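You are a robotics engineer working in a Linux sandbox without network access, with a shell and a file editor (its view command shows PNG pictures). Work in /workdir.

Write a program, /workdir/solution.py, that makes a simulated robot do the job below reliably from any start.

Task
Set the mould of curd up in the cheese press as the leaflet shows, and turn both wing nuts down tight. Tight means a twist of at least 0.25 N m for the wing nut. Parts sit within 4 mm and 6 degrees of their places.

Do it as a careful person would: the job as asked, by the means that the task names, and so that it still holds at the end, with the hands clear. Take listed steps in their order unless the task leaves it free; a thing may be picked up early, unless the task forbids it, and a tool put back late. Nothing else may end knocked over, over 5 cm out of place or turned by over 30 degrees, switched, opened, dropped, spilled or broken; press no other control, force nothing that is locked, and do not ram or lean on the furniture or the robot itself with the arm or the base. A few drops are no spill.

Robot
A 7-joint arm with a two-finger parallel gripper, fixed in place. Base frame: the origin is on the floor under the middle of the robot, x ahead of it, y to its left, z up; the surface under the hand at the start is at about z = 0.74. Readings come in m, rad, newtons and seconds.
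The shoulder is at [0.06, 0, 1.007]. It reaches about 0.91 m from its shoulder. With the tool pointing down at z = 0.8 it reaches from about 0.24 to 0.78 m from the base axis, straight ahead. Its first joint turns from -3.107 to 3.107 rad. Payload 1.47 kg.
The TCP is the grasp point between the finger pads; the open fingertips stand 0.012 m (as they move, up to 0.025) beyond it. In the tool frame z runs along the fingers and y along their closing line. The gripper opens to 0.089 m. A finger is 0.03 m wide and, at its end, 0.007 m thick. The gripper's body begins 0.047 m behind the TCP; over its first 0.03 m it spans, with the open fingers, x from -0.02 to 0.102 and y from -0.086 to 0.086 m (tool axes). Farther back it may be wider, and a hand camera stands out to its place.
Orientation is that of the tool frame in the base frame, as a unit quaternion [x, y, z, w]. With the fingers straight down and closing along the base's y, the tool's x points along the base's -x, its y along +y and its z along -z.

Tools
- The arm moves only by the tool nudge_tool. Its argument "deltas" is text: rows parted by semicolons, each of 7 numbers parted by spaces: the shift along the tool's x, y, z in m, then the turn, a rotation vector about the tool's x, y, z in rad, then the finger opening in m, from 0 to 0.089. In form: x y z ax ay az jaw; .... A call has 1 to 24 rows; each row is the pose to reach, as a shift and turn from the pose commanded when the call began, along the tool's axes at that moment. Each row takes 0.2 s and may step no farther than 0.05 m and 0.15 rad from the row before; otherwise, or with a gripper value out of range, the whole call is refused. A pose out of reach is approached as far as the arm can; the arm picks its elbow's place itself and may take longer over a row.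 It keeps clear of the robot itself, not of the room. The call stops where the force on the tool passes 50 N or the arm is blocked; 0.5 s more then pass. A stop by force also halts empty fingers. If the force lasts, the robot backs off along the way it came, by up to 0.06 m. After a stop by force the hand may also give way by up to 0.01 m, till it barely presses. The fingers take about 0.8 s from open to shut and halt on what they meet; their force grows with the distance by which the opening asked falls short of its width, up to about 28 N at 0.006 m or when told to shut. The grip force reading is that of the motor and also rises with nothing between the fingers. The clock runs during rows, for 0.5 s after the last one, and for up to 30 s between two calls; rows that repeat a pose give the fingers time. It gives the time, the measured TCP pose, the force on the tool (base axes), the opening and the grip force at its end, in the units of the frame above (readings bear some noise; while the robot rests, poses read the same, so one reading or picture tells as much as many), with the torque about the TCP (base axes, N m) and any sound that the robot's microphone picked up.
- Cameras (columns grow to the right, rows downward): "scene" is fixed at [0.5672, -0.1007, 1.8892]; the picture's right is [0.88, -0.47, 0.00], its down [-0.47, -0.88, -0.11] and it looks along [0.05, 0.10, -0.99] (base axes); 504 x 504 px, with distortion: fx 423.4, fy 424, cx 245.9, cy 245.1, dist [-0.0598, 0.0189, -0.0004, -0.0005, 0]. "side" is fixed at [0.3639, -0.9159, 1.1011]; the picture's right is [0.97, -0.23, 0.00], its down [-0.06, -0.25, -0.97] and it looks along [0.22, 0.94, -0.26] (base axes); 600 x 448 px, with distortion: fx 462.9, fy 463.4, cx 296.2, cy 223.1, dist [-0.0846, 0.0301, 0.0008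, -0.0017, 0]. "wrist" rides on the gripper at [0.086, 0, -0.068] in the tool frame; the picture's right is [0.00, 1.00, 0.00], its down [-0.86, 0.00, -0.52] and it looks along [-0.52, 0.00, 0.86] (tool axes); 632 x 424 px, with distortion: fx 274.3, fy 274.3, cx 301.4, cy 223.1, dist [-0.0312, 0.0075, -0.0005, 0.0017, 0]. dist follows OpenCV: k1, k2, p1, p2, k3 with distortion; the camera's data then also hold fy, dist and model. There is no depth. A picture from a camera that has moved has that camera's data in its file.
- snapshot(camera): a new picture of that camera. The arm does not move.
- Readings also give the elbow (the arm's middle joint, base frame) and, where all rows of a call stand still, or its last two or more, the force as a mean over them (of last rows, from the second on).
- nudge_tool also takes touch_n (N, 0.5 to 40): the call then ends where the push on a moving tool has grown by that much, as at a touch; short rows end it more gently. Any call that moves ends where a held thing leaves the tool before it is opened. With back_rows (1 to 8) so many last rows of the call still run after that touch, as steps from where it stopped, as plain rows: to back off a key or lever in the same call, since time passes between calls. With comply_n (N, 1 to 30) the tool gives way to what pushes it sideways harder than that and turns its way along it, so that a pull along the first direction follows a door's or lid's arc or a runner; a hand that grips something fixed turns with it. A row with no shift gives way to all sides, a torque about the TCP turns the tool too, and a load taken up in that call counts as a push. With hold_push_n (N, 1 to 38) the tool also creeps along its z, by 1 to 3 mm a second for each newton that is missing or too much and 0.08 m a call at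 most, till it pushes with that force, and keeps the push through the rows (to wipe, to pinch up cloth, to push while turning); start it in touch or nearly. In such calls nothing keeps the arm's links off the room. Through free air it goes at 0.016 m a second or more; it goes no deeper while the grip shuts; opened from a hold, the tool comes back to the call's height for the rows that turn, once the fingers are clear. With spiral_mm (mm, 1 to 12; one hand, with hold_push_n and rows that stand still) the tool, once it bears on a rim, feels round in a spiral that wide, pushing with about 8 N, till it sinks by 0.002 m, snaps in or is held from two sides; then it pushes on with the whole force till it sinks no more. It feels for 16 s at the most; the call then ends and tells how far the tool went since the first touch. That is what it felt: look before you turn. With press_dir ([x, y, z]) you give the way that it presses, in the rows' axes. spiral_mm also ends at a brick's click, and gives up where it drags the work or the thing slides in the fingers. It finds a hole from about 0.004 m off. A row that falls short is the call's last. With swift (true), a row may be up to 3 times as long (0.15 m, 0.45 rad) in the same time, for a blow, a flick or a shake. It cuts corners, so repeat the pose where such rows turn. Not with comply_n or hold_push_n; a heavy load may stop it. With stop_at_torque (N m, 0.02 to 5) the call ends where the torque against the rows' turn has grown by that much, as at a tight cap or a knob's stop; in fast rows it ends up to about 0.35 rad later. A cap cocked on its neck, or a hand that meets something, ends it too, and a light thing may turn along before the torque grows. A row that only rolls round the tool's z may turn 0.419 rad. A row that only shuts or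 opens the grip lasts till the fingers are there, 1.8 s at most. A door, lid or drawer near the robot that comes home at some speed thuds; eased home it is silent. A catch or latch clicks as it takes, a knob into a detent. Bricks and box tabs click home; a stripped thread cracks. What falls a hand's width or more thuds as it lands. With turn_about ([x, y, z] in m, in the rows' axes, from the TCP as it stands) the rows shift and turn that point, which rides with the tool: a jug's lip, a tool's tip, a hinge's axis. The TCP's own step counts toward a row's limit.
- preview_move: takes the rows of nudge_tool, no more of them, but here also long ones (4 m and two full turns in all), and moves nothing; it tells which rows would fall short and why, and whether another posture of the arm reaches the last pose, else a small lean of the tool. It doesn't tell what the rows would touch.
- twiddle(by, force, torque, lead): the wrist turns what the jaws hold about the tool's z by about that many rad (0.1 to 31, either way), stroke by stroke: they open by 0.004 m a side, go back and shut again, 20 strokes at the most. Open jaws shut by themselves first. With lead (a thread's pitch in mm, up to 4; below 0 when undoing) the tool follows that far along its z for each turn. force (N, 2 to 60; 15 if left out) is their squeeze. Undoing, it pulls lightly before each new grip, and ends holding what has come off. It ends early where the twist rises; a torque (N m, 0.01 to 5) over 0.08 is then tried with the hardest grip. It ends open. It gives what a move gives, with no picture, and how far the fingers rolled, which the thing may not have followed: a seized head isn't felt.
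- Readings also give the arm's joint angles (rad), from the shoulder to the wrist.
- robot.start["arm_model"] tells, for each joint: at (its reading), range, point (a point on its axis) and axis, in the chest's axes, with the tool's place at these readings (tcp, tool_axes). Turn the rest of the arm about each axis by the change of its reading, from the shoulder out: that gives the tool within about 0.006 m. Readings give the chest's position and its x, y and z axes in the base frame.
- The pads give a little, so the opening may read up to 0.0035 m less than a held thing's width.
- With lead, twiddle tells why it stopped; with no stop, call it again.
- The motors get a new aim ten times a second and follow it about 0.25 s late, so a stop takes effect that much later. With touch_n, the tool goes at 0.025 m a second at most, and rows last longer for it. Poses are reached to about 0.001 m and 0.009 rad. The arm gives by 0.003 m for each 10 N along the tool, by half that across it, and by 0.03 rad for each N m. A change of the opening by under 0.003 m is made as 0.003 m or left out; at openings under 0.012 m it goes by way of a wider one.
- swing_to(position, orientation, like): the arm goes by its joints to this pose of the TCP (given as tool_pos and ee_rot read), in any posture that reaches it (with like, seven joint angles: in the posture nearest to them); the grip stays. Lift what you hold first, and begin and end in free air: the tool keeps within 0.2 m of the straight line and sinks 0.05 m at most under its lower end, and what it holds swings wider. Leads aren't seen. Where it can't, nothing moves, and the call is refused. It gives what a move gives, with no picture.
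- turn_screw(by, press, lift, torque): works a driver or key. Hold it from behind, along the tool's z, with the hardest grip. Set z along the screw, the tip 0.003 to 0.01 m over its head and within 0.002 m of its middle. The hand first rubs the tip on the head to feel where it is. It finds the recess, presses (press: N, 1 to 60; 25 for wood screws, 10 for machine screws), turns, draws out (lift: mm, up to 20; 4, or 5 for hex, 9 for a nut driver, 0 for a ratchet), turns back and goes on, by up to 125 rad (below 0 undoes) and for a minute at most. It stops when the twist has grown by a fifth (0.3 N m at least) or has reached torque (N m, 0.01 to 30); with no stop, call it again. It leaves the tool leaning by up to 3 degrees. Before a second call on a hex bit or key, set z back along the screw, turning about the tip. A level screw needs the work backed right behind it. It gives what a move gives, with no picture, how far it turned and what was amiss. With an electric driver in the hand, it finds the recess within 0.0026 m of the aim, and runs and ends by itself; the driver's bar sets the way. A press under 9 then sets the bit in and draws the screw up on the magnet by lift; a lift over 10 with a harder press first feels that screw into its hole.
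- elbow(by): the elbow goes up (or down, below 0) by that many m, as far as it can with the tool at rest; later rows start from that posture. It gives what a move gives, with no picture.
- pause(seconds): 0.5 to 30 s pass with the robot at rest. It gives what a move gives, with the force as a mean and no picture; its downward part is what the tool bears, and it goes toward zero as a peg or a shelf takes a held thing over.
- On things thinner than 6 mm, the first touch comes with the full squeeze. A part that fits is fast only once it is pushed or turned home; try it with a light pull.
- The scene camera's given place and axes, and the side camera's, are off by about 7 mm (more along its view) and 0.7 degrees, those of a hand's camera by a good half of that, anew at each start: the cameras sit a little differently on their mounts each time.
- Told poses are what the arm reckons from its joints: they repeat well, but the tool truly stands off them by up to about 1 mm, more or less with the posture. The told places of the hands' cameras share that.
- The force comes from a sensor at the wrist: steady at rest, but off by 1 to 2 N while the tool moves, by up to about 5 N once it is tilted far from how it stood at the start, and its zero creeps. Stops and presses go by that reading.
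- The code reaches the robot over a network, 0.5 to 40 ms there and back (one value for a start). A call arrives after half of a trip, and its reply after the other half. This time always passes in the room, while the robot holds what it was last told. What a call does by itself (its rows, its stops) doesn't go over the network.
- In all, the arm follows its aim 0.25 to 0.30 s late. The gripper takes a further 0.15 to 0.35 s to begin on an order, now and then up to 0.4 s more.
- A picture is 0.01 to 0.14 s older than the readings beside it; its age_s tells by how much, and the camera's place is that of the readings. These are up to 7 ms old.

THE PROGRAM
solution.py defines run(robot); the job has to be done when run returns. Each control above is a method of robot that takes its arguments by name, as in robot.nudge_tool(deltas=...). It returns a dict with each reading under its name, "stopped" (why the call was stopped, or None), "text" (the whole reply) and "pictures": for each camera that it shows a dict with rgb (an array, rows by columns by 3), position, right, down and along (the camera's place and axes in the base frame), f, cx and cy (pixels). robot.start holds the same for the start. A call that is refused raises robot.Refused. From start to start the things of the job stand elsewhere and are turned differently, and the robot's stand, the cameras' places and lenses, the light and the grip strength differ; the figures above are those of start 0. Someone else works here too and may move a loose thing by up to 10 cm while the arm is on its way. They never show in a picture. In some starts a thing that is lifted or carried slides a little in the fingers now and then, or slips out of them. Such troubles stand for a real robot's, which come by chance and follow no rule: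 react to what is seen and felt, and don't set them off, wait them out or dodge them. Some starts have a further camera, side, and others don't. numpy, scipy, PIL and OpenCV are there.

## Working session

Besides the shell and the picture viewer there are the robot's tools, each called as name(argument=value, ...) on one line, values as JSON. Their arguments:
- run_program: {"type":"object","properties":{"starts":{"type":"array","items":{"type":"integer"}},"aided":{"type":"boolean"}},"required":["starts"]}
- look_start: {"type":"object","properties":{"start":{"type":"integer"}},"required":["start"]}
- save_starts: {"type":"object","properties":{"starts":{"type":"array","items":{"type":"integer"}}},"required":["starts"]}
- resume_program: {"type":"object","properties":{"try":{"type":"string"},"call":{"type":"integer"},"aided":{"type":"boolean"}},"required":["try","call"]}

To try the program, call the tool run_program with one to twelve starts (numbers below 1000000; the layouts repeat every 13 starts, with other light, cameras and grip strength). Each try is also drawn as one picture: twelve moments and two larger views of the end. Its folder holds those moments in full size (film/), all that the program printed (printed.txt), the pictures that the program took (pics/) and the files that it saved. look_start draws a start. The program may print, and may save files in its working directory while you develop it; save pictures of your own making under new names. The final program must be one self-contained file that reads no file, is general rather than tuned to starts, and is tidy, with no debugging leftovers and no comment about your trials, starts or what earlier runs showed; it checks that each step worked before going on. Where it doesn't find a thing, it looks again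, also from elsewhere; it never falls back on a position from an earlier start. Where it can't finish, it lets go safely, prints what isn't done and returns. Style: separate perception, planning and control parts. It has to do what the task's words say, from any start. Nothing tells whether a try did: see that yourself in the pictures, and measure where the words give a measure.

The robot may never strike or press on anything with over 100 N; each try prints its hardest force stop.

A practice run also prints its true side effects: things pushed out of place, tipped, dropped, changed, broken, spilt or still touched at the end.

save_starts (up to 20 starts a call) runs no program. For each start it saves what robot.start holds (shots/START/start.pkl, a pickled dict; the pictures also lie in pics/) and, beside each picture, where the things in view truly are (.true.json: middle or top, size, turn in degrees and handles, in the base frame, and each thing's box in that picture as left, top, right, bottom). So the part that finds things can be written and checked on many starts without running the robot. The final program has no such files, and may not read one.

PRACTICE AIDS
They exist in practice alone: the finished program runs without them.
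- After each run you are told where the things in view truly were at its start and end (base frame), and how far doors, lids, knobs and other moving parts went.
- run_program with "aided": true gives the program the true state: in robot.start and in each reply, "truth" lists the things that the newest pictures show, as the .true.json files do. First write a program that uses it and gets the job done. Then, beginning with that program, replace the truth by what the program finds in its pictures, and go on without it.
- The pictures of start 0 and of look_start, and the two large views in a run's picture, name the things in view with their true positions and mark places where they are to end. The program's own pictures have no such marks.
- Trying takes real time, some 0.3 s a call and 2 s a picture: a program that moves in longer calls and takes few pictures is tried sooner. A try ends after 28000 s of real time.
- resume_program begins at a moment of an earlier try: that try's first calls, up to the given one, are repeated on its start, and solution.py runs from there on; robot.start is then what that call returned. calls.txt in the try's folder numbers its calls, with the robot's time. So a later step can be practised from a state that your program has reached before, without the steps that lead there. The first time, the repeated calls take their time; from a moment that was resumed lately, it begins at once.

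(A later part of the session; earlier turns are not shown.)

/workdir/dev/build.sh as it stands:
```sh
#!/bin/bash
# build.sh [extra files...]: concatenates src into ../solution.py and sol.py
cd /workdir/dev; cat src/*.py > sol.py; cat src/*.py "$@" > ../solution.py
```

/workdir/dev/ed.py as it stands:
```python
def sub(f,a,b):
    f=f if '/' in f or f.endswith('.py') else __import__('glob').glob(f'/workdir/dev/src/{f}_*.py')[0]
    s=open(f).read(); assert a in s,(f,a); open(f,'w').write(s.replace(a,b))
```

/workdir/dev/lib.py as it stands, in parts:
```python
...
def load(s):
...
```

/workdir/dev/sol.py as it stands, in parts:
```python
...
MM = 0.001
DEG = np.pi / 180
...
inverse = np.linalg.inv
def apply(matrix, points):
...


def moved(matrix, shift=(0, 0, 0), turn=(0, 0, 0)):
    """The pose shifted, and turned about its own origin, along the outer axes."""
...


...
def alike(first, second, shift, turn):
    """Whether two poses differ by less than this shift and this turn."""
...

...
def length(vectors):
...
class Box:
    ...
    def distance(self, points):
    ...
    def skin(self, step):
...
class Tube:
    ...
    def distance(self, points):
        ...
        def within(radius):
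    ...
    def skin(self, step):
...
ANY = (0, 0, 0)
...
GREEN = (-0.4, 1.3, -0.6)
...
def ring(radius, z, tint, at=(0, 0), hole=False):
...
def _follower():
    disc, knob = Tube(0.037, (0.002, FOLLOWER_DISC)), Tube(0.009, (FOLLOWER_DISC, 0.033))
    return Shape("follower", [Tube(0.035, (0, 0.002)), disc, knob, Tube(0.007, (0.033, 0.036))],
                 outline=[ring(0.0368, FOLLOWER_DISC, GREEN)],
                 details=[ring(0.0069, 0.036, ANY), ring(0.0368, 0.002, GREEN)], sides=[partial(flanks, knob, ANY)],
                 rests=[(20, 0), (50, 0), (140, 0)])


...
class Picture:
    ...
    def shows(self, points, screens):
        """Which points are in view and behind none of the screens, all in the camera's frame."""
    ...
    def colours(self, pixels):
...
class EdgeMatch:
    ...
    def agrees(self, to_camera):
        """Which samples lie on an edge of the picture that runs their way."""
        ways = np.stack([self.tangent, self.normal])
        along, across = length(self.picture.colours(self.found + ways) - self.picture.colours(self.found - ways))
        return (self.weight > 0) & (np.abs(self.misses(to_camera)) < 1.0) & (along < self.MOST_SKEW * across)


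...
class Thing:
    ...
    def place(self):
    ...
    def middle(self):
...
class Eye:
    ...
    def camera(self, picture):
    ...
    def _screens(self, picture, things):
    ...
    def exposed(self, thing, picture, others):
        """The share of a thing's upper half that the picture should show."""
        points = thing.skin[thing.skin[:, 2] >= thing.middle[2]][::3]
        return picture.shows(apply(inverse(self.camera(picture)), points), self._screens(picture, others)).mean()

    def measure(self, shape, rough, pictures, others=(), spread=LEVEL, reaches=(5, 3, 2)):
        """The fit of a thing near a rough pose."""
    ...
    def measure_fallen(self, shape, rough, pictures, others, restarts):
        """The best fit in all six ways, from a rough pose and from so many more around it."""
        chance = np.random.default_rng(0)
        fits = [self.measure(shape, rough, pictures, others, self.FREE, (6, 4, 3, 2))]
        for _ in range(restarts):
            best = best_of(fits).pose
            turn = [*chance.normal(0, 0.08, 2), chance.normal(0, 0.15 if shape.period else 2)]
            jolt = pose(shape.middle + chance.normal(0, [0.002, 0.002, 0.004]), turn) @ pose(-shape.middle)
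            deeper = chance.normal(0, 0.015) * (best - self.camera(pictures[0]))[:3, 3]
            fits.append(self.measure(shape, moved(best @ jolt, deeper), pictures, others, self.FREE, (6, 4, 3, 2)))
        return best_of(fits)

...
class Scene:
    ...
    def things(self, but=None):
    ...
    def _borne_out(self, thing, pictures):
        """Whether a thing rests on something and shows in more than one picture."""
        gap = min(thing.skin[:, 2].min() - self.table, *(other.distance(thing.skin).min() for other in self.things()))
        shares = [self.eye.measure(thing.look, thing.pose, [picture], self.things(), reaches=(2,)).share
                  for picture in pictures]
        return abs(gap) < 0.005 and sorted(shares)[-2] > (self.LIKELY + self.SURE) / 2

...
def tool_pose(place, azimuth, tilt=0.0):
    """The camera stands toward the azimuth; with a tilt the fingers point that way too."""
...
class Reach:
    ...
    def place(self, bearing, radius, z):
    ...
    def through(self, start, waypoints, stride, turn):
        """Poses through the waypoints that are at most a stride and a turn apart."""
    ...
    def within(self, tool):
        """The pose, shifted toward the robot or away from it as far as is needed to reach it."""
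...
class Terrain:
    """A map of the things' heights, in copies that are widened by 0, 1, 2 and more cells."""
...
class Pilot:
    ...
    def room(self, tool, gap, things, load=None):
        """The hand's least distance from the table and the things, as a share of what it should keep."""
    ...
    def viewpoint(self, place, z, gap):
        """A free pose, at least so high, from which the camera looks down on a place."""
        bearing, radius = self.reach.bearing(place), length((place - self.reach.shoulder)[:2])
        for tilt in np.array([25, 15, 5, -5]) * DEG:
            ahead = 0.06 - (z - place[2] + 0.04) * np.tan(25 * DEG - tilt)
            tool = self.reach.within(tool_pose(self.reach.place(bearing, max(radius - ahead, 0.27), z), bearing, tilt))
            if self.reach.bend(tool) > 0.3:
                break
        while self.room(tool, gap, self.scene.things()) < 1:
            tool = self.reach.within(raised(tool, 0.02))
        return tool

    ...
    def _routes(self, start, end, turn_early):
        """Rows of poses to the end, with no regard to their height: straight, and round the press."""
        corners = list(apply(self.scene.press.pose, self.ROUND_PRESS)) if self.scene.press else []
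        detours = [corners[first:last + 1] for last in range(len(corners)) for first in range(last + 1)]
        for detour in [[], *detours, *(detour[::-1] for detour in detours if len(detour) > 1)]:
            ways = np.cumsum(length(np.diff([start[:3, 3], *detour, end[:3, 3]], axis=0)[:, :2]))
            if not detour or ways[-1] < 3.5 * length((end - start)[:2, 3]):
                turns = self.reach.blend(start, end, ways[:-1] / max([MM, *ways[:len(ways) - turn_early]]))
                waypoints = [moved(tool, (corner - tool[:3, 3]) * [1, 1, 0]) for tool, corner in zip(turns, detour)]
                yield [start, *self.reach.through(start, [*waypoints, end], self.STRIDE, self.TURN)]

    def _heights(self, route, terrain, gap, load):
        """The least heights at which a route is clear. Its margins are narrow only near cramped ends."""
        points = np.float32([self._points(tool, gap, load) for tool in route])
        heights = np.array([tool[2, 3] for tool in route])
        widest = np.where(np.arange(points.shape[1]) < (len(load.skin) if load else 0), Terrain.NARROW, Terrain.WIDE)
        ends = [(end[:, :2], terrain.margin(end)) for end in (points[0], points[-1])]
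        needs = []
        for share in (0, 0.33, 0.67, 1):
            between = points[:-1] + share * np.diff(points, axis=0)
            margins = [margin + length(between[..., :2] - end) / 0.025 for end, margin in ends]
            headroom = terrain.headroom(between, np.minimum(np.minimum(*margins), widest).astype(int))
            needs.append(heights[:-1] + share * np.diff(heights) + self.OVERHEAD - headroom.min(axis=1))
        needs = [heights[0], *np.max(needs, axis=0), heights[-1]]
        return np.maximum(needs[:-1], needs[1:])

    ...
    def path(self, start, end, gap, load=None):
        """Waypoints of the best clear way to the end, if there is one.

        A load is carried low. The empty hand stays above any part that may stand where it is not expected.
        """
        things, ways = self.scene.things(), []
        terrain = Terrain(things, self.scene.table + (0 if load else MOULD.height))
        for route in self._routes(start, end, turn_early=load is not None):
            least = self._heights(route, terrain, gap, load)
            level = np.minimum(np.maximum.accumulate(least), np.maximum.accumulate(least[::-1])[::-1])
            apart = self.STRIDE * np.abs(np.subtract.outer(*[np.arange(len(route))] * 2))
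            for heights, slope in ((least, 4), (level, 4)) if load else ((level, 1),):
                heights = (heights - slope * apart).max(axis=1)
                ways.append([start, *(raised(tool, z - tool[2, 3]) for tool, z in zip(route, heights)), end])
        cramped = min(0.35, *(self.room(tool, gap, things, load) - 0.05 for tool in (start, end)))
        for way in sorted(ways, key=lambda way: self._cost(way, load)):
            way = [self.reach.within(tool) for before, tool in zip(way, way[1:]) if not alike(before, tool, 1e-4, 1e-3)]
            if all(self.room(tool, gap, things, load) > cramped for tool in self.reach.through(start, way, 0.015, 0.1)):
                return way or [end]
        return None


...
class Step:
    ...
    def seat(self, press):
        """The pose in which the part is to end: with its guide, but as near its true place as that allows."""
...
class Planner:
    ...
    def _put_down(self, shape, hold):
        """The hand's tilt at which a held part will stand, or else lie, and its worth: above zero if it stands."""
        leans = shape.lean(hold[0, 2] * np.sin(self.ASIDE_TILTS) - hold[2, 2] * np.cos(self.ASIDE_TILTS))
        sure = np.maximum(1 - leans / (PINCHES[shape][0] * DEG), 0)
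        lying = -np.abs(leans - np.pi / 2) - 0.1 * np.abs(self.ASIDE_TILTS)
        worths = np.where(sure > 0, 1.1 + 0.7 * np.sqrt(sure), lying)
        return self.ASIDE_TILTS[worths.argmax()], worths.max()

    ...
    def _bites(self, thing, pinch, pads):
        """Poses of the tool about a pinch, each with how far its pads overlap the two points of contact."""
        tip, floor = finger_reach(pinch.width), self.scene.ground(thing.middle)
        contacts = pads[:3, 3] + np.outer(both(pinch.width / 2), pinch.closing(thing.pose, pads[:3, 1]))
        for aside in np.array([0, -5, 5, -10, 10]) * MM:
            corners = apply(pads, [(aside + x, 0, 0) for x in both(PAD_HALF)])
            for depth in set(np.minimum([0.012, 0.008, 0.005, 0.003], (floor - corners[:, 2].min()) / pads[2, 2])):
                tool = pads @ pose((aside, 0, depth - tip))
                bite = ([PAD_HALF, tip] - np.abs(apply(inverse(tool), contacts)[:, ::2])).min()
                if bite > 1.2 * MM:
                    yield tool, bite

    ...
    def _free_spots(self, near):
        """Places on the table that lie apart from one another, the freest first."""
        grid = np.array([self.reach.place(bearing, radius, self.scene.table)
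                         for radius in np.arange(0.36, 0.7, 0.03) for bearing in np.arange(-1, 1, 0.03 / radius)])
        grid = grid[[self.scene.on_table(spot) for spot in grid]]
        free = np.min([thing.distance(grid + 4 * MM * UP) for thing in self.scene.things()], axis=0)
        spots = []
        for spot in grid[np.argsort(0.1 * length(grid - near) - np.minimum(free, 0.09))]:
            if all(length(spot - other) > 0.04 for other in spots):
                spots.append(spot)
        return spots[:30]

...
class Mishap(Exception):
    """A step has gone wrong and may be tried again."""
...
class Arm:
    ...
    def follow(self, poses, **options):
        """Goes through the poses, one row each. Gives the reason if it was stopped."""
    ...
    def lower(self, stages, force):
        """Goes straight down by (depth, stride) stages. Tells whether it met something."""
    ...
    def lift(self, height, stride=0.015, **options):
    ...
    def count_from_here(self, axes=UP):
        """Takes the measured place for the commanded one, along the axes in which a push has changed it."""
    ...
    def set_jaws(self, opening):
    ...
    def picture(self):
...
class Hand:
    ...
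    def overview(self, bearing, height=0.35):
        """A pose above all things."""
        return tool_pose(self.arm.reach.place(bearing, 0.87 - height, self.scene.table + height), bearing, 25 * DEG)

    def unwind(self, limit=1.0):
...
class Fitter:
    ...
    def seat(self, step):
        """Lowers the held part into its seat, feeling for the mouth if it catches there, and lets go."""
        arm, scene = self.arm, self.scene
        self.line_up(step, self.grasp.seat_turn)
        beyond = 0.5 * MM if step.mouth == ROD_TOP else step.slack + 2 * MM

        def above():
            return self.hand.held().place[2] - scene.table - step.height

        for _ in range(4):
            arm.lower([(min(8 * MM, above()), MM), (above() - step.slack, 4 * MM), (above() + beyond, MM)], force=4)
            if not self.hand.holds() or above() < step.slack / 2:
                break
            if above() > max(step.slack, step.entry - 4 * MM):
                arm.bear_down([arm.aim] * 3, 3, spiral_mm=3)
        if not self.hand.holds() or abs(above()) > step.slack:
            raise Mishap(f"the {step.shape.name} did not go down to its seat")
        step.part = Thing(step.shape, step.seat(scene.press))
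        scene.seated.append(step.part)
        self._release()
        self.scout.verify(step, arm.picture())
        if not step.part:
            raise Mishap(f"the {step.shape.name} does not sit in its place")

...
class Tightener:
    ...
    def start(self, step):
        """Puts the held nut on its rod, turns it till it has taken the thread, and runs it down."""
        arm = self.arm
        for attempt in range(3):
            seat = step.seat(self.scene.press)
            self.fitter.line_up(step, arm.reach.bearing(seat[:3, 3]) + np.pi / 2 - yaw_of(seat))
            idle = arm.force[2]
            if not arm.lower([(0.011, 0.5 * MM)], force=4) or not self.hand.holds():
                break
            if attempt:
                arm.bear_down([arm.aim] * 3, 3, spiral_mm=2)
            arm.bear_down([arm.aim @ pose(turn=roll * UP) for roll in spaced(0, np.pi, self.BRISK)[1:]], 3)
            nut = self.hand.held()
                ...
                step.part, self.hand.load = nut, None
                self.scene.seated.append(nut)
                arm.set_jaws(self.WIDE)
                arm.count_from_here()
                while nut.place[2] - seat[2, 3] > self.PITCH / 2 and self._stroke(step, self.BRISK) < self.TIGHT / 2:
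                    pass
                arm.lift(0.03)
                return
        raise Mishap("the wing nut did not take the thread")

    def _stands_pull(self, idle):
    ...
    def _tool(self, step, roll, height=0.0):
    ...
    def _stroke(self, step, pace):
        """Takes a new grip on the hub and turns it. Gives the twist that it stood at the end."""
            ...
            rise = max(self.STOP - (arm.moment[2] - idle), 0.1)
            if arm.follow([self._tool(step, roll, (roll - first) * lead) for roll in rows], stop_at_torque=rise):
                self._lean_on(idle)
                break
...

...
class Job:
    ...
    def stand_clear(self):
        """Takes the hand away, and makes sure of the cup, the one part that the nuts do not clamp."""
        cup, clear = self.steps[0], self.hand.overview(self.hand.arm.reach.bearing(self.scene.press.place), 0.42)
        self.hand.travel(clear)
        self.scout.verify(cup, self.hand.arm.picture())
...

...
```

```bash
cd /workdir/dev; cat > /tmp/e.py <<'EOF'
import sys; sys.path.insert(0,'/workdir/dev')
from ed import sub
sub('20','''ring(0.0368, 0.002, GREEN)], sides=[partial(flanks, knob, ANY)],
                 rests=''','''ring(0.0368, 0.002, GREEN)],
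                 sides=[partial(flanks, knob, ANY)], rests=''')
sub('30','''        ways = np.stack([self.tangent, self.normal])
        along, across = length(self.picture.colours(self.found + ways) - self.picture.colours(self.found - ways))
''','''        colours, ways = self.picture.colours, np.stack([self.tangent, self.normal])
        along, across = length(colours(self.found + ways) - colours(self.found - ways))
''')
sub('35','''        points = thing.skin[thing.skin[:, 2] >= thing.middle[2]][::3]
        return picture.shows(apply(inverse(self.camera(picture)), points), self._screens(picture, others)).mean()
''','''        points = apply(inverse(self.camera(picture)), thing.skin[thing.skin[:, 2] >= thing.middle[2]][::3])
        return picture.shows(points, self._screens(picture, others)).mean()
''')
sub('35','''        chance = np.random.default_rng(0)
        fits = [self.measure(shape, rough, pictures, others, self.FREE, (6, 4, 3, 2))]
''','''        def fit(start):
            return self.measure(shape, start, pictures, others, self.FREE, (6, 4, 3, 2))

        chance, fits = np.random.default_rng(0), [fit(rough)]
''')
sub('35','''fits.append(self.measure(shape, moved(best @ jolt, deeper), pictures, others, self.FREE, (6, 4, 3, 2)))''','''fits.append(fit(moved(best @ jolt, deeper)))''')
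sub('36','''        gap = min(thing.skin[:, 2].min() - self.table, *(other.distance(thing.skin).min() for other in self.things()))
        shares = [self.eye.measure(thing.look, thing.pose, [picture], self.things(), reaches=(2,)).share
''','''        skin, others = thing.skin, self.things()
        gap = min(skin[:, 2].min() - self.table, *(other.distance(skin).min() for other in others))
        shares = [self.eye.measure(thing.look, thing.pose, [picture], others, reaches=(2,)).share
''')
sub('41','''            tool = self.reach.within(tool_pose(self.reach.place(bearing, max(radius - ahead, 0.27), z), bearing, tilt))
''','''            spot = self.reach.place(bearing, max(radius - ahead, 0.27), z)
            tool = self.reach.within(tool_pose(spot, bearing, tilt))
''')
sub('41','''                waypoints = [moved(tool, (corner - tool[:3, 3]) * [1, 1, 0]) for tool, corner in zip(turns, detour)]
''','''                waypoints = [moved(tool, (corner - tool[:3, 3]) * [1, 1, 0])
                             for tool, corner in zip(turns, detour)]
''')
sub('41','''        widest = np.where(np.arange(points.shape[1]) < (len(load.skin) if load else 0), Terrain.NARROW, Terrain.WIDE)
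''','''        of_load = np.arange(points.shape[1]) < (len(load.skin) if load else 0)
        widest = np.where(of_load, Terrain.NARROW, Terrain.WIDE)
''')
sub('41','''            way = [self.reach.within(tool) for before, tool in zip(way, way[1:]) if not alike(before, tool, 1e-4, 1e-3)]
            if all(self.room(tool, gap, things, load) > cramped for tool in self.reach.through(start, way, 0.015, 0.1)):
''','''            way = [self.reach.within(tool) for before, tool in zip(way, way[1:])
                   if not alike(before, tool, 0.1 * MM, 0.001)]
            passed = self.reach.through(start, way, 0.015, 0.1)
            if all(self.room(tool, gap, things, load) > cramped for tool in passed):
''')
sub('42','''"""The hand's tilt at which a held part will stand, or else lie, and its worth: above zero if it stands."""''','''"""The hand's best tilt to put a held part down, and its worth: above zero if the part will stand."""''')
sub('42','''            for depth in set(np.minimum([0.012, 0.008, 0.005, 0.003], (floor - corners[:, 2].min()) / pads[2, 2])):
''','''            deepest = (floor - corners[:, 2].min()) / pads[2, 2]
            for depth in set(np.minimum([0.012, 0.008, 0.005, 0.003], deepest)):
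''')
sub('42','''        grid = np.array([self.reach.place(bearing, radius, self.scene.table)
                         for radius in np.arange(0.36, 0.7, 0.03) for bearing in np.arange(-1, 1, 0.03 / radius)])
''','''        grid = np.array([self.reach.place(bearing, radius, self.scene.table)
                         for radius in np.arange(0.36, 0.7, 0.03)
                         for bearing in np.arange(-1, 1, 0.03 / radius)])
''')
sub('50','''        return tool_pose(self.arm.reach.place(bearing, 0.87 - height, self.scene.table + height), bearing, 25 * DEG)
''','''        place = self.arm.reach.place(bearing, 0.87 - height, self.scene.table + height)
        return tool_pose(place, bearing, 25 * DEG)
''')
sub('60','''            arm.lower([(min(8 * MM, above()), MM), (above() - step.slack, 4 * MM), (above() + beyond, MM)], force=4)
''','''            way = above()
            arm.lower([(min(8 * MM, way), MM), (way - step.slack, 4 * MM), (way + beyond, MM)], force=4)
''')
sub('60','''                arm.set_jaws(self.WIDE)
                arm.count_from_here()
                while nut.place[2] - seat[2, 3] > self.PITCH / 2 and self._stroke(step, self.BRISK) < self.TIGHT / 2:
                    pass
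                arm.lift(0.03)
                return
        raise Mishap("the wing nut did not take the thread")
''','''                return self._run_down(step, seat[2, 3])
        raise Mishap("the wing nut did not take the thread")

    def _run_down(self, step, height):
        """Turns the nut till it has come down to that height or begins to bear, and leaves it."""
        self.arm.set_jaws(self.WIDE)
        self.arm.count_from_here()
        while step.part.place[2] > height + self.PITCH / 2:
            if self._stroke(step, self.BRISK) >= self.TIGHT / 2:
                break
        self.arm.lift(0.03)
''')
sub('60','''            if arm.follow([self._tool(step, roll, (roll - first) * lead) for roll in rows], stop_at_torque=rise):
''','''            tools = [self._tool(step, roll, (roll - first) * lead) for roll in rows]
            if arm.follow(tools, stop_at_torque=rise):
''')
sub('70','''        cup, clear = self.steps[0], self.hand.overview(self.hand.arm.reach.bearing(self.scene.press.place), 0.42)
''','''        cup = self.steps[0]
        clear = self.hand.overview(self.hand.arm.reach.bearing(self.scene.press.place), 0.42)
''')
EOF
python /tmp/e.py; ./build.sh dbg.py; python -c "import sol"; awk 'length>112' sol.py | wc -l; df -h /workdir | tail -1; du -sh /workdir/runs
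```

```text
0
/dev/vda        252G  4.5G   77G   6% /
2.5G	/workdir/runs
```

run_program(starts=[27,28,29,30,31,32,33,34,35,36], aided=true)

```text
start 27: the program ran to its end; ended at 917 s after 486 calls; force stops 0; side effects: none; picture: runs/020_start27/film.png
truly, at the start (base frame, m): cheese press base middle [0.665, 0.02, 0.864], turned -106.0 degrees; whey cup middle [0.48, 0.068, 0.757], turned -106.0 degrees; whey tray middle [0.773, 0.236, 0.749], turned -66.0 degrees; cheese mould middle [0.677, 0.39, 0.776], turned -78.0 degrees; mould follower middle [0.486, 0.297, 0.758], turned -93.0 degrees; pusher block middle [0.474, 0.383, 0.764], turned -79.0 degrees; press bar middle [0.4, -0.104, 0.748], turned -111.0 degrees; press spring middle [0.735, -0.162, 0.768], turned -98.0 degrees; thrust washer middle [0.69, -0.181, 0.752], turned -98.0 degrees; press bar middle [0.493, -0.203, 0.748], turned -88.0 degrees; press spring middle [0.727, -0.216, 0.768], turned -98.0 degrees; thrust washer middle [0.681, -0.24, 0.752], turned -98.0 degrees; wing nut middle [0.719, -0.301, 0.761], turned -98.0 degrees; wing nut middle [0.67, -0.329, 0.761], turned -98.0 degrees
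truly, at the end (base frame, m): cheese press base middle [0.664, 0.02, 0.864], turned -106.0 degrees; whey cup middle [0.609, 0.036, 0.772], turned -137.0 degrees; whey tray middle [0.681, 0.015, 0.801], turned -106.0 degrees; cheese mould middle [0.694, 0.012, 0.832], turned -155.0 degrees; mould follower middle [0.693, 0.012, 0.856], turned -124.0 degrees; pusher block middle [0.693, 0.012, 0.873], turned -80.0 degrees; press bar middle [0.694, 0.012, 0.961], turned -106.0 degrees; press spring middle [0.715, 0.09, 0.933], turned -35.0 degrees; thrust washer middle [0.716, 0.091, 0.973], turned -65.0 degrees; press bar middle [0.693, 0.011, 0.905], turned 74.0 degrees; press spring middle [0.67, -0.067, 0.933], turned -84.0 degrees; thrust washer middle [0.67, -0.067, 0.973], turned -83.0 degrees; wing nut middle [0.716, 0.09, 0.991], turned 30.0 degrees; wing nut middle [0.67, -0.067, 0.991], turned 52.0 degrees
Trying again: a move did not end as planned (stopped in row 22: the held thing left the tool).
The press is set up, and its wing nuts stand a twist of 0.39 and 0.37 N m.

start 28: the program ran to its end; ended at 979 s after 510 calls; force stops 0; side effects: none; picture: runs/020_start28/film.png
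truly, at the start (base frame, m): cheese press base middle [0.62, 0.09, 0.864], turned -74.0 degrees; whey cup middle [0.43, 0.242, 0.757], turned -81.0 degrees; whey tray middle [0.649, 0.316, 0.749], turned -80.0 degrees; cheese mould middle [0.681, 0.477, 0.776], turned -117.0 degrees; mould follower middle [0.408, 0.335, 0.758], turned -69.0 degrees; pusher block middle [0.447, 0.494, 0.764], turned -96.0 degrees; press bar middle [0.485, -0.178, 0.748], turned -100.0 degrees; press spring middle [0.707, -0.093, 0.768], turned -85.0 degrees; thrust washer middle [0.667, -0.121, 0.752], turned -85.0 degrees; press bar middle [0.58, -0.17, 0.748], turned -85.0 degrees; press spring middle [0.712, -0.147, 0.768], turned -85.0 degrees; thrust washer middle [0.672, -0.181, 0.752], turned -85.0 degrees; wing nut middle [0.723, -0.232, 0.761], turned -85.0 degrees; wing nut middle [0.681, -0.271, 0.761], turned -85.0 degrees
truly, at the end (base frame, m): cheese press base middle [0.619, 0.09, 0.864], turned -74.0 degrees; whey cup middle [0.563, 0.074, 0.772], turned -95.0 degrees; whey tray middle [0.635, 0.093, 0.801], turned -74.0 degrees; cheese mould middle [0.648, 0.097, 0.832], turned -146.0 degrees; mould follower middle [0.648, 0.098, 0.855], turned -83.0 degrees; pusher block middle [0.649, 0.098, 0.873], turned 114.0 degrees; press bar middle [0.647, 0.098, 0.961], turned -74.0 degrees; press spring middle [0.624, 0.177, 0.933], turned -69.0 degrees; thrust washer middle [0.626, 0.177, 0.973], turned -53.0 degrees; press bar middle [0.648, 0.098, 0.905], turned -74.0 degrees; press spring middle [0.669, 0.02, 0.934], turned -69.0 degrees; thrust washer middle [0.67, 0.019, 0.974], turned -75.0 degrees; wing nut middle [0.626, 0.177, 0.99], turned -46.0 degrees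; wing nut middle [0.67, 0.019, 0.991], turned 120.0 degrees
Trying again: a move did not end as planned (stopped in row 7: the held thing left the tool).
Trying again: the pusher block did not come up.
The press is set up, and its wing nuts stand a twist of 0.45 and 0.36 N m.

start 29: the program ran to its end; ended at 907 s after 469 calls; force stops 0; side effects: none; picture: runs/020_start29/film.png
truly, at the start (base frame, m): cheese press base middle [0.558, 0.1, 0.864], turned -74.0 degrees; whey cup middle [0.392, 0.193, 0.757], turned -89.0 degrees; whey tray middle [0.626, 0.317, 0.749], turned -87.0 degrees; cheese mould middle [0.637, 0.454, 0.776], turned -74.0 degrees; mould follower middle [0.403, 0.359, 0.758], turned -123.0 degrees; pusher block middle [0.539, 0.464, 0.764], turned -74.0 degrees; press bar middle [0.468, -0.149, 0.748], turned -103.0 degrees; press spring middle [0.725, -0.094, 0.768], turned -79.0 degrees; thrust washer middle [0.688, -0.127, 0.752], turned -79.0 degrees; press bar middle [0.596, -0.176, 0.748], turned -96.0 degrees; press spring middle [0.735, -0.148, 0.768], turned -79.0 degrees; thrust washer middle [0.7, -0.186, 0.752], turned -79.0 degrees; wing nut middle [0.756, -0.231, 0.761], turned -79.0 degrees; wing nut middle [0.718, -0.274, 0.761], turned -79.0 degrees
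truly, at the end (base frame, m): cheese press base middle [0.558, 0.1, 0.864], turned -75.0 degrees; whey cup middle [0.502, 0.085, 0.772], turned -103.0 degrees; whey tray middle [0.575, 0.104, 0.801], turned -75.0 degrees; cheese mould middle [0.588, 0.108, 0.831], turned -118.0 degrees; mould follower middle [0.588, 0.109, 0.855], turned -152.0 degrees; pusher block middle [0.587, 0.109, 0.873], turned -163.0 degrees; press bar middle [0.588, 0.108, 0.905], turned -75.0 degrees; press spring middle [0.565, 0.188, 0.934], turned -49.0 degrees; thrust washer middle [0.566, 0.187, 0.973], turned -48.0 degrees; press bar middle [0.588, 0.109, 0.961], turned -75.0 degrees; press spring middle [0.608, 0.03, 0.933], turned -64.0 degrees; thrust washer middle [0.609, 0.029, 0.973], turned -71.0 degrees; wing nut middle [0.565, 0.187, 0.991], turned 113.0 degrees; wing nut middle [0.609, 0.028, 0.99], turned -82.0 degrees
The press is set up, and its wing nuts stand a twist of 0.51 and 0.49 N m.

start 30: the program ran to its end; ended at 1583 s after 803 calls; force stops 0; side effects: none; picture: runs/020_start30/film.png
truly, at the start (base frame, m): cheese press base middle [0.634, -0.018, 0.864], turned -102.0 degrees; whey cup middle [0.475, 0.073, 0.757], turned -128.0 degrees; whey tray middle [0.719, 0.187, 0.749], turned -85.0 degrees; cheese mould middle [0.703, 0.343, 0.776], turned -71.0 degrees; mould follower middle [0.463, 0.18, 0.758], turned -96.0 degrees; pusher block middle [0.558, 0.397, 0.764], turned -91.0 degrees; press bar middle [0.436, -0.218, 0.748], turned -95.0 degrees; press spring middle [0.726, -0.23, 0.768], turned -121.0 degrees; thrust washer middle [0.677, -0.23, 0.752], turned -121.0 degrees; press bar middle [0.533, -0.266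, 0.748], turned -95.0 degrees; press spring middle [0.698, -0.277, 0.768], turned -121.0 degrees; thrust washer middle [0.646, -0.281, 0.752], turned -121.0 degrees; wing nut middle [0.658, -0.352, 0.761], turned -121.0 degrees; wing nut middle [0.601, -0.359, 0.761], turned -121.0 degrees; peg board middle [0.667, -0.294, 0.752], turned -121.0 degrees
truly, at the end (base frame, m): cheese press base middle [0.634, -0.018, 0.864], turned -102.0 degrees; whey cup middle [0.578, -0.006, 0.772], turned -150.0 degrees; whey tray middle [0.65, -0.021, 0.801], turned -102.0 degrees; cheese mould middle [0.664, -0.024, 0.831], turned -83.0 degrees; mould follower middle [0.664, -0.024, 0.855], turned -123.0 degrees; pusher block middle [0.663, -0.025, 0.873], turned -88.0 degrees; press bar middle [0.663, -0.025, 0.961], turned 78.0 degrees; press spring middle [0.681, 0.056, 0.933], turned -103.0 degrees; thrust washer middle [0.68, 0.055, 0.973], turned -103.0 degrees; press bar middle [0.663, -0.024, 0.905], turned 78.0 degrees; press spring middle [0.646, -0.104, 0.934], turned -103.0 degrees; thrust washer middle [0.645, -0.104, 0.973], turned -103.0 degrees; wing nut middle [0.681, 0.056, 0.99], turned 108.0 degrees; wing nut middle [0.646, -0.104, 0.991], turned 80.0 degrees
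Trying again: a move did not end as planned (stopped in row 14: the held thing left the tool).
Trying again: the wing nut did not come up.
Trying again: a move did not end as planned (stopped in row 8: the held thing left the tool).
Trying again: the wing nut did not come up.
Trying again: the wing nut did not come up.
Trying again: a move did not end as planned (stopped in row 8: the held thing left the tool).
Trying again: a move did not end as planned (stopped in row 5: the held thing left the tool).
Trying again: a move did not end as planned (stopped in row 13: the held thing left the tool).
The press is set up, and its wing nuts stand a twist of 0.39 and 0.51 N m.

start 31: the program ran to its end; ended at 1076 s after 570 calls; force stops 0; side effects: none; picture: runs/020_start31/film.png
truly, at the start (base frame, m): cheese press base middle [0.554, 0.201, 0.864], turned -91.0 degrees; whey cup middle [0.488, 0.393, 0.757], turned -73.0 degrees; whey tray middle [0.601, 0.446, 0.749], turned -77.0 degrees; cheese mould middle [0.617, 0.576, 0.776], turned -71.0 degrees; mould follower middle [0.387, 0.365, 0.758], turned -52.0 degrees; pusher block middle [0.46, 0.563, 0.764], turned -77.0 degrees; press bar middle [0.533, -0.098, 0.748], turned -46.0 degrees; press spring middle [0.732, 0.05, 0.768], turned -83.0 degrees; thrust washer middle [0.693, 0.02, 0.752], turned -83.0 degrees; press bar middle [0.63, -0.054, 0.748], turned -74.0 degrees; press spring middle [0.739, -0.005, 0.768], turned -83.0 degrees; thrust washer middle [0.701, -0.039, 0.752], turned -83.0 degrees; wing nut middle [0.753, -0.088, 0.761], turned -83.0 degrees; wing nut middle [0.713, -0.129, 0.761], turned -83.0 degrees
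truly, at the end (base frame, m): cheese press base middle [0.553, 0.201, 0.864], turned -91.0 degrees; whey cup middle [0.496, 0.201, 0.772], turned -118.0 degrees; whey tray middle [0.571, 0.2, 0.801], turned -90.0 degrees; cheese mould middle [0.585, 0.2, 0.832], turned -147.0 degrees; mould follower middle [0.585, 0.2, 0.856], turned -82.0 degrees; pusher block middle [0.586, 0.2, 0.874], turned -77.0 degrees; press bar middle [0.584, 0.2, 0.961], turned 89.0 degrees; press spring middle [0.586, 0.282, 0.934], turned -72.0 degrees; thrust washer middle [0.585, 0.282, 0.973], turned 0.0 degrees; press bar middle [0.584, 0.2, 0.905], turned 89.0 degrees; press spring middle [0.583, 0.117, 0.933], turned -69.0 degrees; thrust washer middle [0.582, 0.118, 0.973], turned -76.0 degrees; wing nut middle [0.584, 0.282, 0.991], turned 101.0 degrees; wing nut middle [0.582, 0.118, 0.991], turned 55.0 degrees
Trying again: the washer was not between the fingers.
Trying again: the fingers met something at the washer.
Trying again: the fingers met something at the washer.
Trying again: the fingers met something at the washer.
Trying again: the fingers met something at the washer.
The press is set up, and its wing nuts stand a twist of 0.52 and 0.42 N m.

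start 32: the program ran to its end; ended at 917 s after 454 calls; force stops 0; side effects: none; picture: runs/020_start32/film.png
truly, at the start (base frame, m): cheese press base middle [0.573, 0.094, 0.864], turned -86.0 degrees; whey cup middle [0.524, 0.247, 0.757], turned -101.0 degrees; whey tray middle [0.677, 0.327, 0.749], turned -93.0 degrees; cheese mould middle [0.644, 0.451, 0.776], turned -87.0 degrees; mould follower middle [0.398, 0.275, 0.758], turned -105.0 degrees; pusher block middle [0.529, 0.509, 0.764], turned -59.0 degrees; press bar middle [0.441, -0.144, 0.748], turned -96.0 degrees; press spring middle [0.723, -0.078, 0.768], turned -91.0 degrees; thrust washer middle [0.681, -0.103, 0.752], turned -91.0 degrees; press bar middle [0.548, -0.169, 0.748], turned -68.0 degrees; press spring middle [0.723, -0.133, 0.768], turned -91.0 degrees; thrust washer middle [0.68, -0.163, 0.752], turned -91.0 degrees; wing nut middle [0.726, -0.218, 0.761], turned -91.0 degrees; wing nut middle [0.68, -0.253, 0.761], turned -91.0 degrees; peg board middle [0.704, -0.163, 0.752], turned -91.0 degrees
truly, at the end (base frame, m): cheese press base middle [0.573, 0.094, 0.864], turned -88.0 degrees; whey cup middle [0.515, 0.09, 0.772], turned -129.0 degrees; whey tray middle [0.59, 0.095, 0.801], turned -87.0 degrees; cheese mould middle [0.604, 0.096, 0.832], turned -145.0 degrees; mould follower middle [0.604, 0.095, 0.855], turned -132.0 degrees; pusher block middle [0.604, 0.094, 0.873], turned -41.0 degrees; press bar middle [0.603, 0.094, 0.961], turned 92.0 degrees; press spring middle [0.599, 0.176, 0.933], turned -73.0 degrees; thrust washer middle [0.599, 0.177, 0.973], turned -58.0 degrees; press bar middle [0.602, 0.094, 0.905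], turned 92.0 degrees; press spring middle [0.608, 0.013, 0.934], turned -73.0 degrees; thrust washer middle [0.605, 0.012, 0.973], turned -87.0 degrees; wing nut middle [0.599, 0.177, 0.99], turned -29.0 degrees; wing nut middle [0.606, 0.013, 0.991], turned 89.0 degrees
The press is set up, and its wing nuts stand a twist of 0.43 and 0.47 N m.

start 33: the program ran to its end; ended at 1102 s after 556 calls; force stops 0; side effects: none; picture: runs/020_start33/film.png
truly, at the start (base frame, m): cheese press base middle [0.579, -0.053, 0.864], turned -103.0 degrees; whey cup middle [0.43, 0.064, 0.757], turned -113.0 degrees; whey tray middle [0.728, 0.147, 0.749], turned -121.0 degrees; cheese mould middle [0.773, 0.31, 0.776], turned -106.0 degrees; mould follower middle [0.576, 0.236, 0.758], turned -91.0 degrees; pusher block middle [0.477, 0.262, 0.764], turned -75.0 degrees; press bar middle [0.352, -0.221, 0.748], turned -65.0 degrees; press spring middle [0.668, -0.274, 0.768], turned -100.0 degrees; thrust washer middle [0.622, -0.291, 0.752], turned -100.0 degrees; press bar middle [0.52, -0.327, 0.748], turned -89.0 degrees; press spring middle [0.659, -0.328, 0.768], turned -100.0 degrees; thrust washer middle [0.612, -0.35, 0.752], turned -100.0 degrees; wing nut middle [0.648, -0.412, 0.761], turned -100.0 degrees; wing nut middle [0.598, -0.439, 0.761], turned -100.0 degrees
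truly, at the end (base frame, m): cheese press base middle [0.581, -0.049, 0.864], turned -104.0 degrees; whey cup middle [0.526, -0.034, 0.772], turned -145.0 degrees; whey tray middle [0.599, -0.052, 0.801], turned -104.0 degrees; cheese mould middle [0.613, -0.056, 0.831], turned -151.0 degrees; mould follower middle [0.613, -0.055, 0.855], turned -120.0 degrees; pusher block middle [0.614, -0.055, 0.873], turned -57.0 degrees; press bar middle [0.611, -0.056, 0.961], turned 76.0 degrees; press spring middle [0.631, 0.025, 0.934], turned 18.0 degrees; thrust washer middle [0.631, 0.024, 0.974], turned -83.0 degrees; press bar middle [0.611, -0.056, 0.905], turned 76.0 degrees; press spring middle [0.593, -0.136, 0.933], turned -83.0 degrees; thrust washer middle [0.592, -0.135, 0.973], turned -105.0 degrees; wing nut middle [0.63, 0.024, 0.991], turned 121.0 degrees; wing nut middle [0.591, -0.136, 0.99], turned -116.0 degrees
Trying again: a move did not end as planned (stopped in row 7: the held thing left the tool).
The press is set up, and its wing nuts stand a twist of 0.38 and 0.39 N m.

start 34: the program ran to its end; ended at 930 s after 474 calls; force stops 0; side effects: none; picture: runs/020_start34/film.png
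truly, at the start (base frame, m): cheese press base middle [0.591, -0.042, 0.864], turned -101.0 degrees; whey cup middle [0.428, 0.111, 0.757], turned -70.0 degrees; whey tray middle [0.814, 0.101, 0.749], turned -135.0 degrees; cheese mould middle [0.72, 0.27, 0.776], turned -95.0 degrees; mould follower middle [0.659, 0.15, 0.758], turned -98.0 degrees; pusher block middle [0.494, 0.368, 0.764], turned -129.0 degrees; press bar middle [0.377, -0.165, 0.748], turned -70.0 degrees; press spring middle [0.651, -0.241, 0.768], turned -101.0 degrees; thrust washer middle [0.605, -0.258, 0.752], turned -101.0 degrees; press bar middle [0.477, -0.302, 0.748], turned -105.0 degrees; press spring middle [0.641, -0.295, 0.768], turned -101.0 degrees; thrust washer middle [0.594, -0.317, 0.752], turned -101.0 degrees; wing nut middle [0.628, -0.38, 0.761], turned -101.0 degrees; wing nut middle [0.577, -0.405, 0.761], turned -101.0 degrees
truly, at the end (base frame, m): cheese press base middle [0.59, -0.042, 0.864], turned -101.0 degrees; whey cup middle [0.533, -0.031, 0.772], turned -96.0 degrees; whey tray middle [0.606, -0.044, 0.801], turned -101.0 degrees; cheese mould middle [0.62, -0.047, 0.831], turned -151.0 degrees; mould follower middle [0.62, -0.047, 0.855], turned -123.0 degrees; pusher block middle [0.62, -0.047, 0.873], turned -124.0 degrees; press bar middle [0.619, -0.048, 0.905], turned 79.0 degrees; press spring middle [0.635, 0.035, 0.933], turned -101.0 degrees; thrust washer middle [0.634, 0.034, 0.973], turned -70.0 degrees; press bar middle [0.619, -0.047, 0.961], turned 79.0 degrees; press spring middle [0.603, -0.127, 0.933], turned -83.0 degrees; thrust washer middle [0.604, -0.128, 0.973], turned -82.0 degrees; wing nut middle [0.635, 0.033,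 0.99], turned -50.0 degrees; wing nut middle [0.604, -0.128, 0.991], turned 2.0 degrees
The press is set up, and its wing nuts stand a twist of 0.45 and 0.47 N m.

start 35: the program ran to its end; ended at 1083 s after 579 calls; force stops 0; side effects: none; picture: runs/020_start35/film.png
truly, at the start (base frame, m): cheese press base middle [0.646, 0.08, 0.864], turned -85.0 degrees; whey cup middle [0.509, 0.227, 0.757], turned -77.0 degrees; whey tray middle [0.702, 0.282, 0.749], turned -72.0 degrees; cheese mould middle [0.643, 0.434, 0.776], turned -102.0 degrees; mould follower middle [0.456, 0.382, 0.758], turned -115.0 degrees; pusher block middle [0.487, 0.494, 0.764], turned -49.0 degrees; press bar middle [0.503, -0.183, 0.748], turned -101.0 degrees; press spring middle [0.718, -0.108, 0.768], turned -96.0 degrees; thrust washer middle [0.674, -0.129, 0.752], turned -96.0 degrees; press bar middle [0.589, -0.171, 0.748], turned -86.0 degrees; press spring middle [0.712, -0.163, 0.768], turned -96.0 degrees; thrust washer middle [0.667, -0.188, 0.752], turned -96.0 degrees; wing nut middle [0.707, -0.248, 0.761], turned -96.0 degrees; wing nut middle [0.658, -0.278, 0.761], turned -96.0 degrees
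truly, at the end (base frame, m): cheese press base middle [0.646, 0.08, 0.864], turned -85.0 degrees; whey cup middle [0.588, 0.075, 0.772], turned -99.0 degrees; whey tray middle [0.663, 0.082, 0.801], turned -85.0 degrees; cheese mould middle [0.676, 0.084, 0.832], turned -112.0 degrees; mould follower middle [0.676, 0.084, 0.855], turned -155.0 degrees; pusher block middle [0.677, 0.084, 0.873], turned -29.0 degrees; press bar middle [0.676, 0.083, 0.961], turned 95.0 degrees; press spring middle [0.667, 0.164, 0.933], turned 15.0 degrees; thrust washer middle [0.668, 0.165, 0.973], turned -55.0 degrees; press bar middle [0.676, 0.083, 0.905], turned 95.0 degrees; press spring middle [0.682, 0.001, 0.934], turned -68.0 degrees; thrust washer middle [0.683, 0.001, 0.973], turned -75.0 degrees; wing nut middle [0.668, 0.164, 0.99], turned -20.0 degrees; wing nut middle [0.684, 0.001, 0.991], turned 92.0 degrees
Trying again: a move did not end as planned (stopped in row 1: the held thing left the tool).
Trying again: a move did not end as planned (stopped in row 14: the held thing left the tool).
Trying again: a move did not end as planned (stopped in row 1: the held thing left the tool).
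Trying again: a move did not end as planned (stopped in row 9: the held thing left the tool).
The press is set up, and its wing nuts stand a twist of 0.45 and 0.49 N m.

start 36: the program ran to its end; ended at 1625 s after 908 calls; force stops 0; side effects: none; picture: runs/020_start36/film.png
truly, at the start (base frame, m): cheese press base middle [0.631, -0.013, 0.864], turned -113.0 degrees; whey cup middle [0.576, 0.173, 0.757], turned -117.0 degrees; whey tray middle [0.723, 0.188, 0.749], turned -89.0 degrees; cheese mould middle [0.804, 0.322, 0.776], turned -119.0 degrees; mould follower middle [0.594, 0.291, 0.758], turned -77.0 degrees; pusher block middle [0.649, 0.393, 0.764], turned -96.0 degrees; press bar middle [0.419, -0.154, 0.748], turned -118.0 degrees; press spring middle [0.689, -0.243, 0.768], turned -101.0 degrees; thrust washer middle [0.643, -0.26, 0.752], turned -101.0 degrees; press bar middle [0.509, -0.285, 0.748], turned -105.0 degrees; press spring middle [0.678, -0.297, 0.768], turned -101.0 degrees; thrust washer middle [0.631, -0.318, 0.752], turned -101.0 degrees; wing nut middle [0.665, -0.381, 0.761], turned -101.0 degrees; wing nut middle [0.614, -0.407, 0.761], turned -101.0 degrees
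truly, at the end (base frame, m): cheese press base middle [0.632, -0.008, 0.864], turned -113.0 degrees; whey cup middle [0.579, 0.015, 0.772], turned -156.0 degrees; whey tray middle [0.647, -0.016, 0.801], turned -114.0 degrees; cheese mould middle [0.659, -0.022, 0.831], turned 173.0 degrees; mould follower middle [0.66, -0.023, 0.855], turned -117.0 degrees; pusher block middle [0.661, -0.022, 0.874], turned -90.0 degrees; press bar middle [0.659, -0.02, 0.906], turned -114.0 degrees; press spring middle [0.694, 0.054, 0.931], turned -84.0 degrees; thrust washer middle [0.692, 0.056, 0.97], turned -58.0 degrees; press bar middle [0.66, -0.019, 0.961], turned 66.0 degrees; press spring middle [0.627, -0.097, 0.937], turned -89.0 degrees; thrust washer middle [0.626, -0.094, 0.976], turned -112.0 degrees; wing nut middle [0.692, 0.055, 0.988], turned 136.0 degrees; wing nut middle [0.627, -0.095, 0.994], turned 123.0 degrees; peg board middle [0.654, -0.323, 0.752], turned -101.0 degrees
Trying again: the fingers met the wing nut.
Trying again: the fingers met the wing nut.
Trying again: a move did not end as planned (it fell short).
Not done, since the wing nuts do not get tight: wing nuts not tight.
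```

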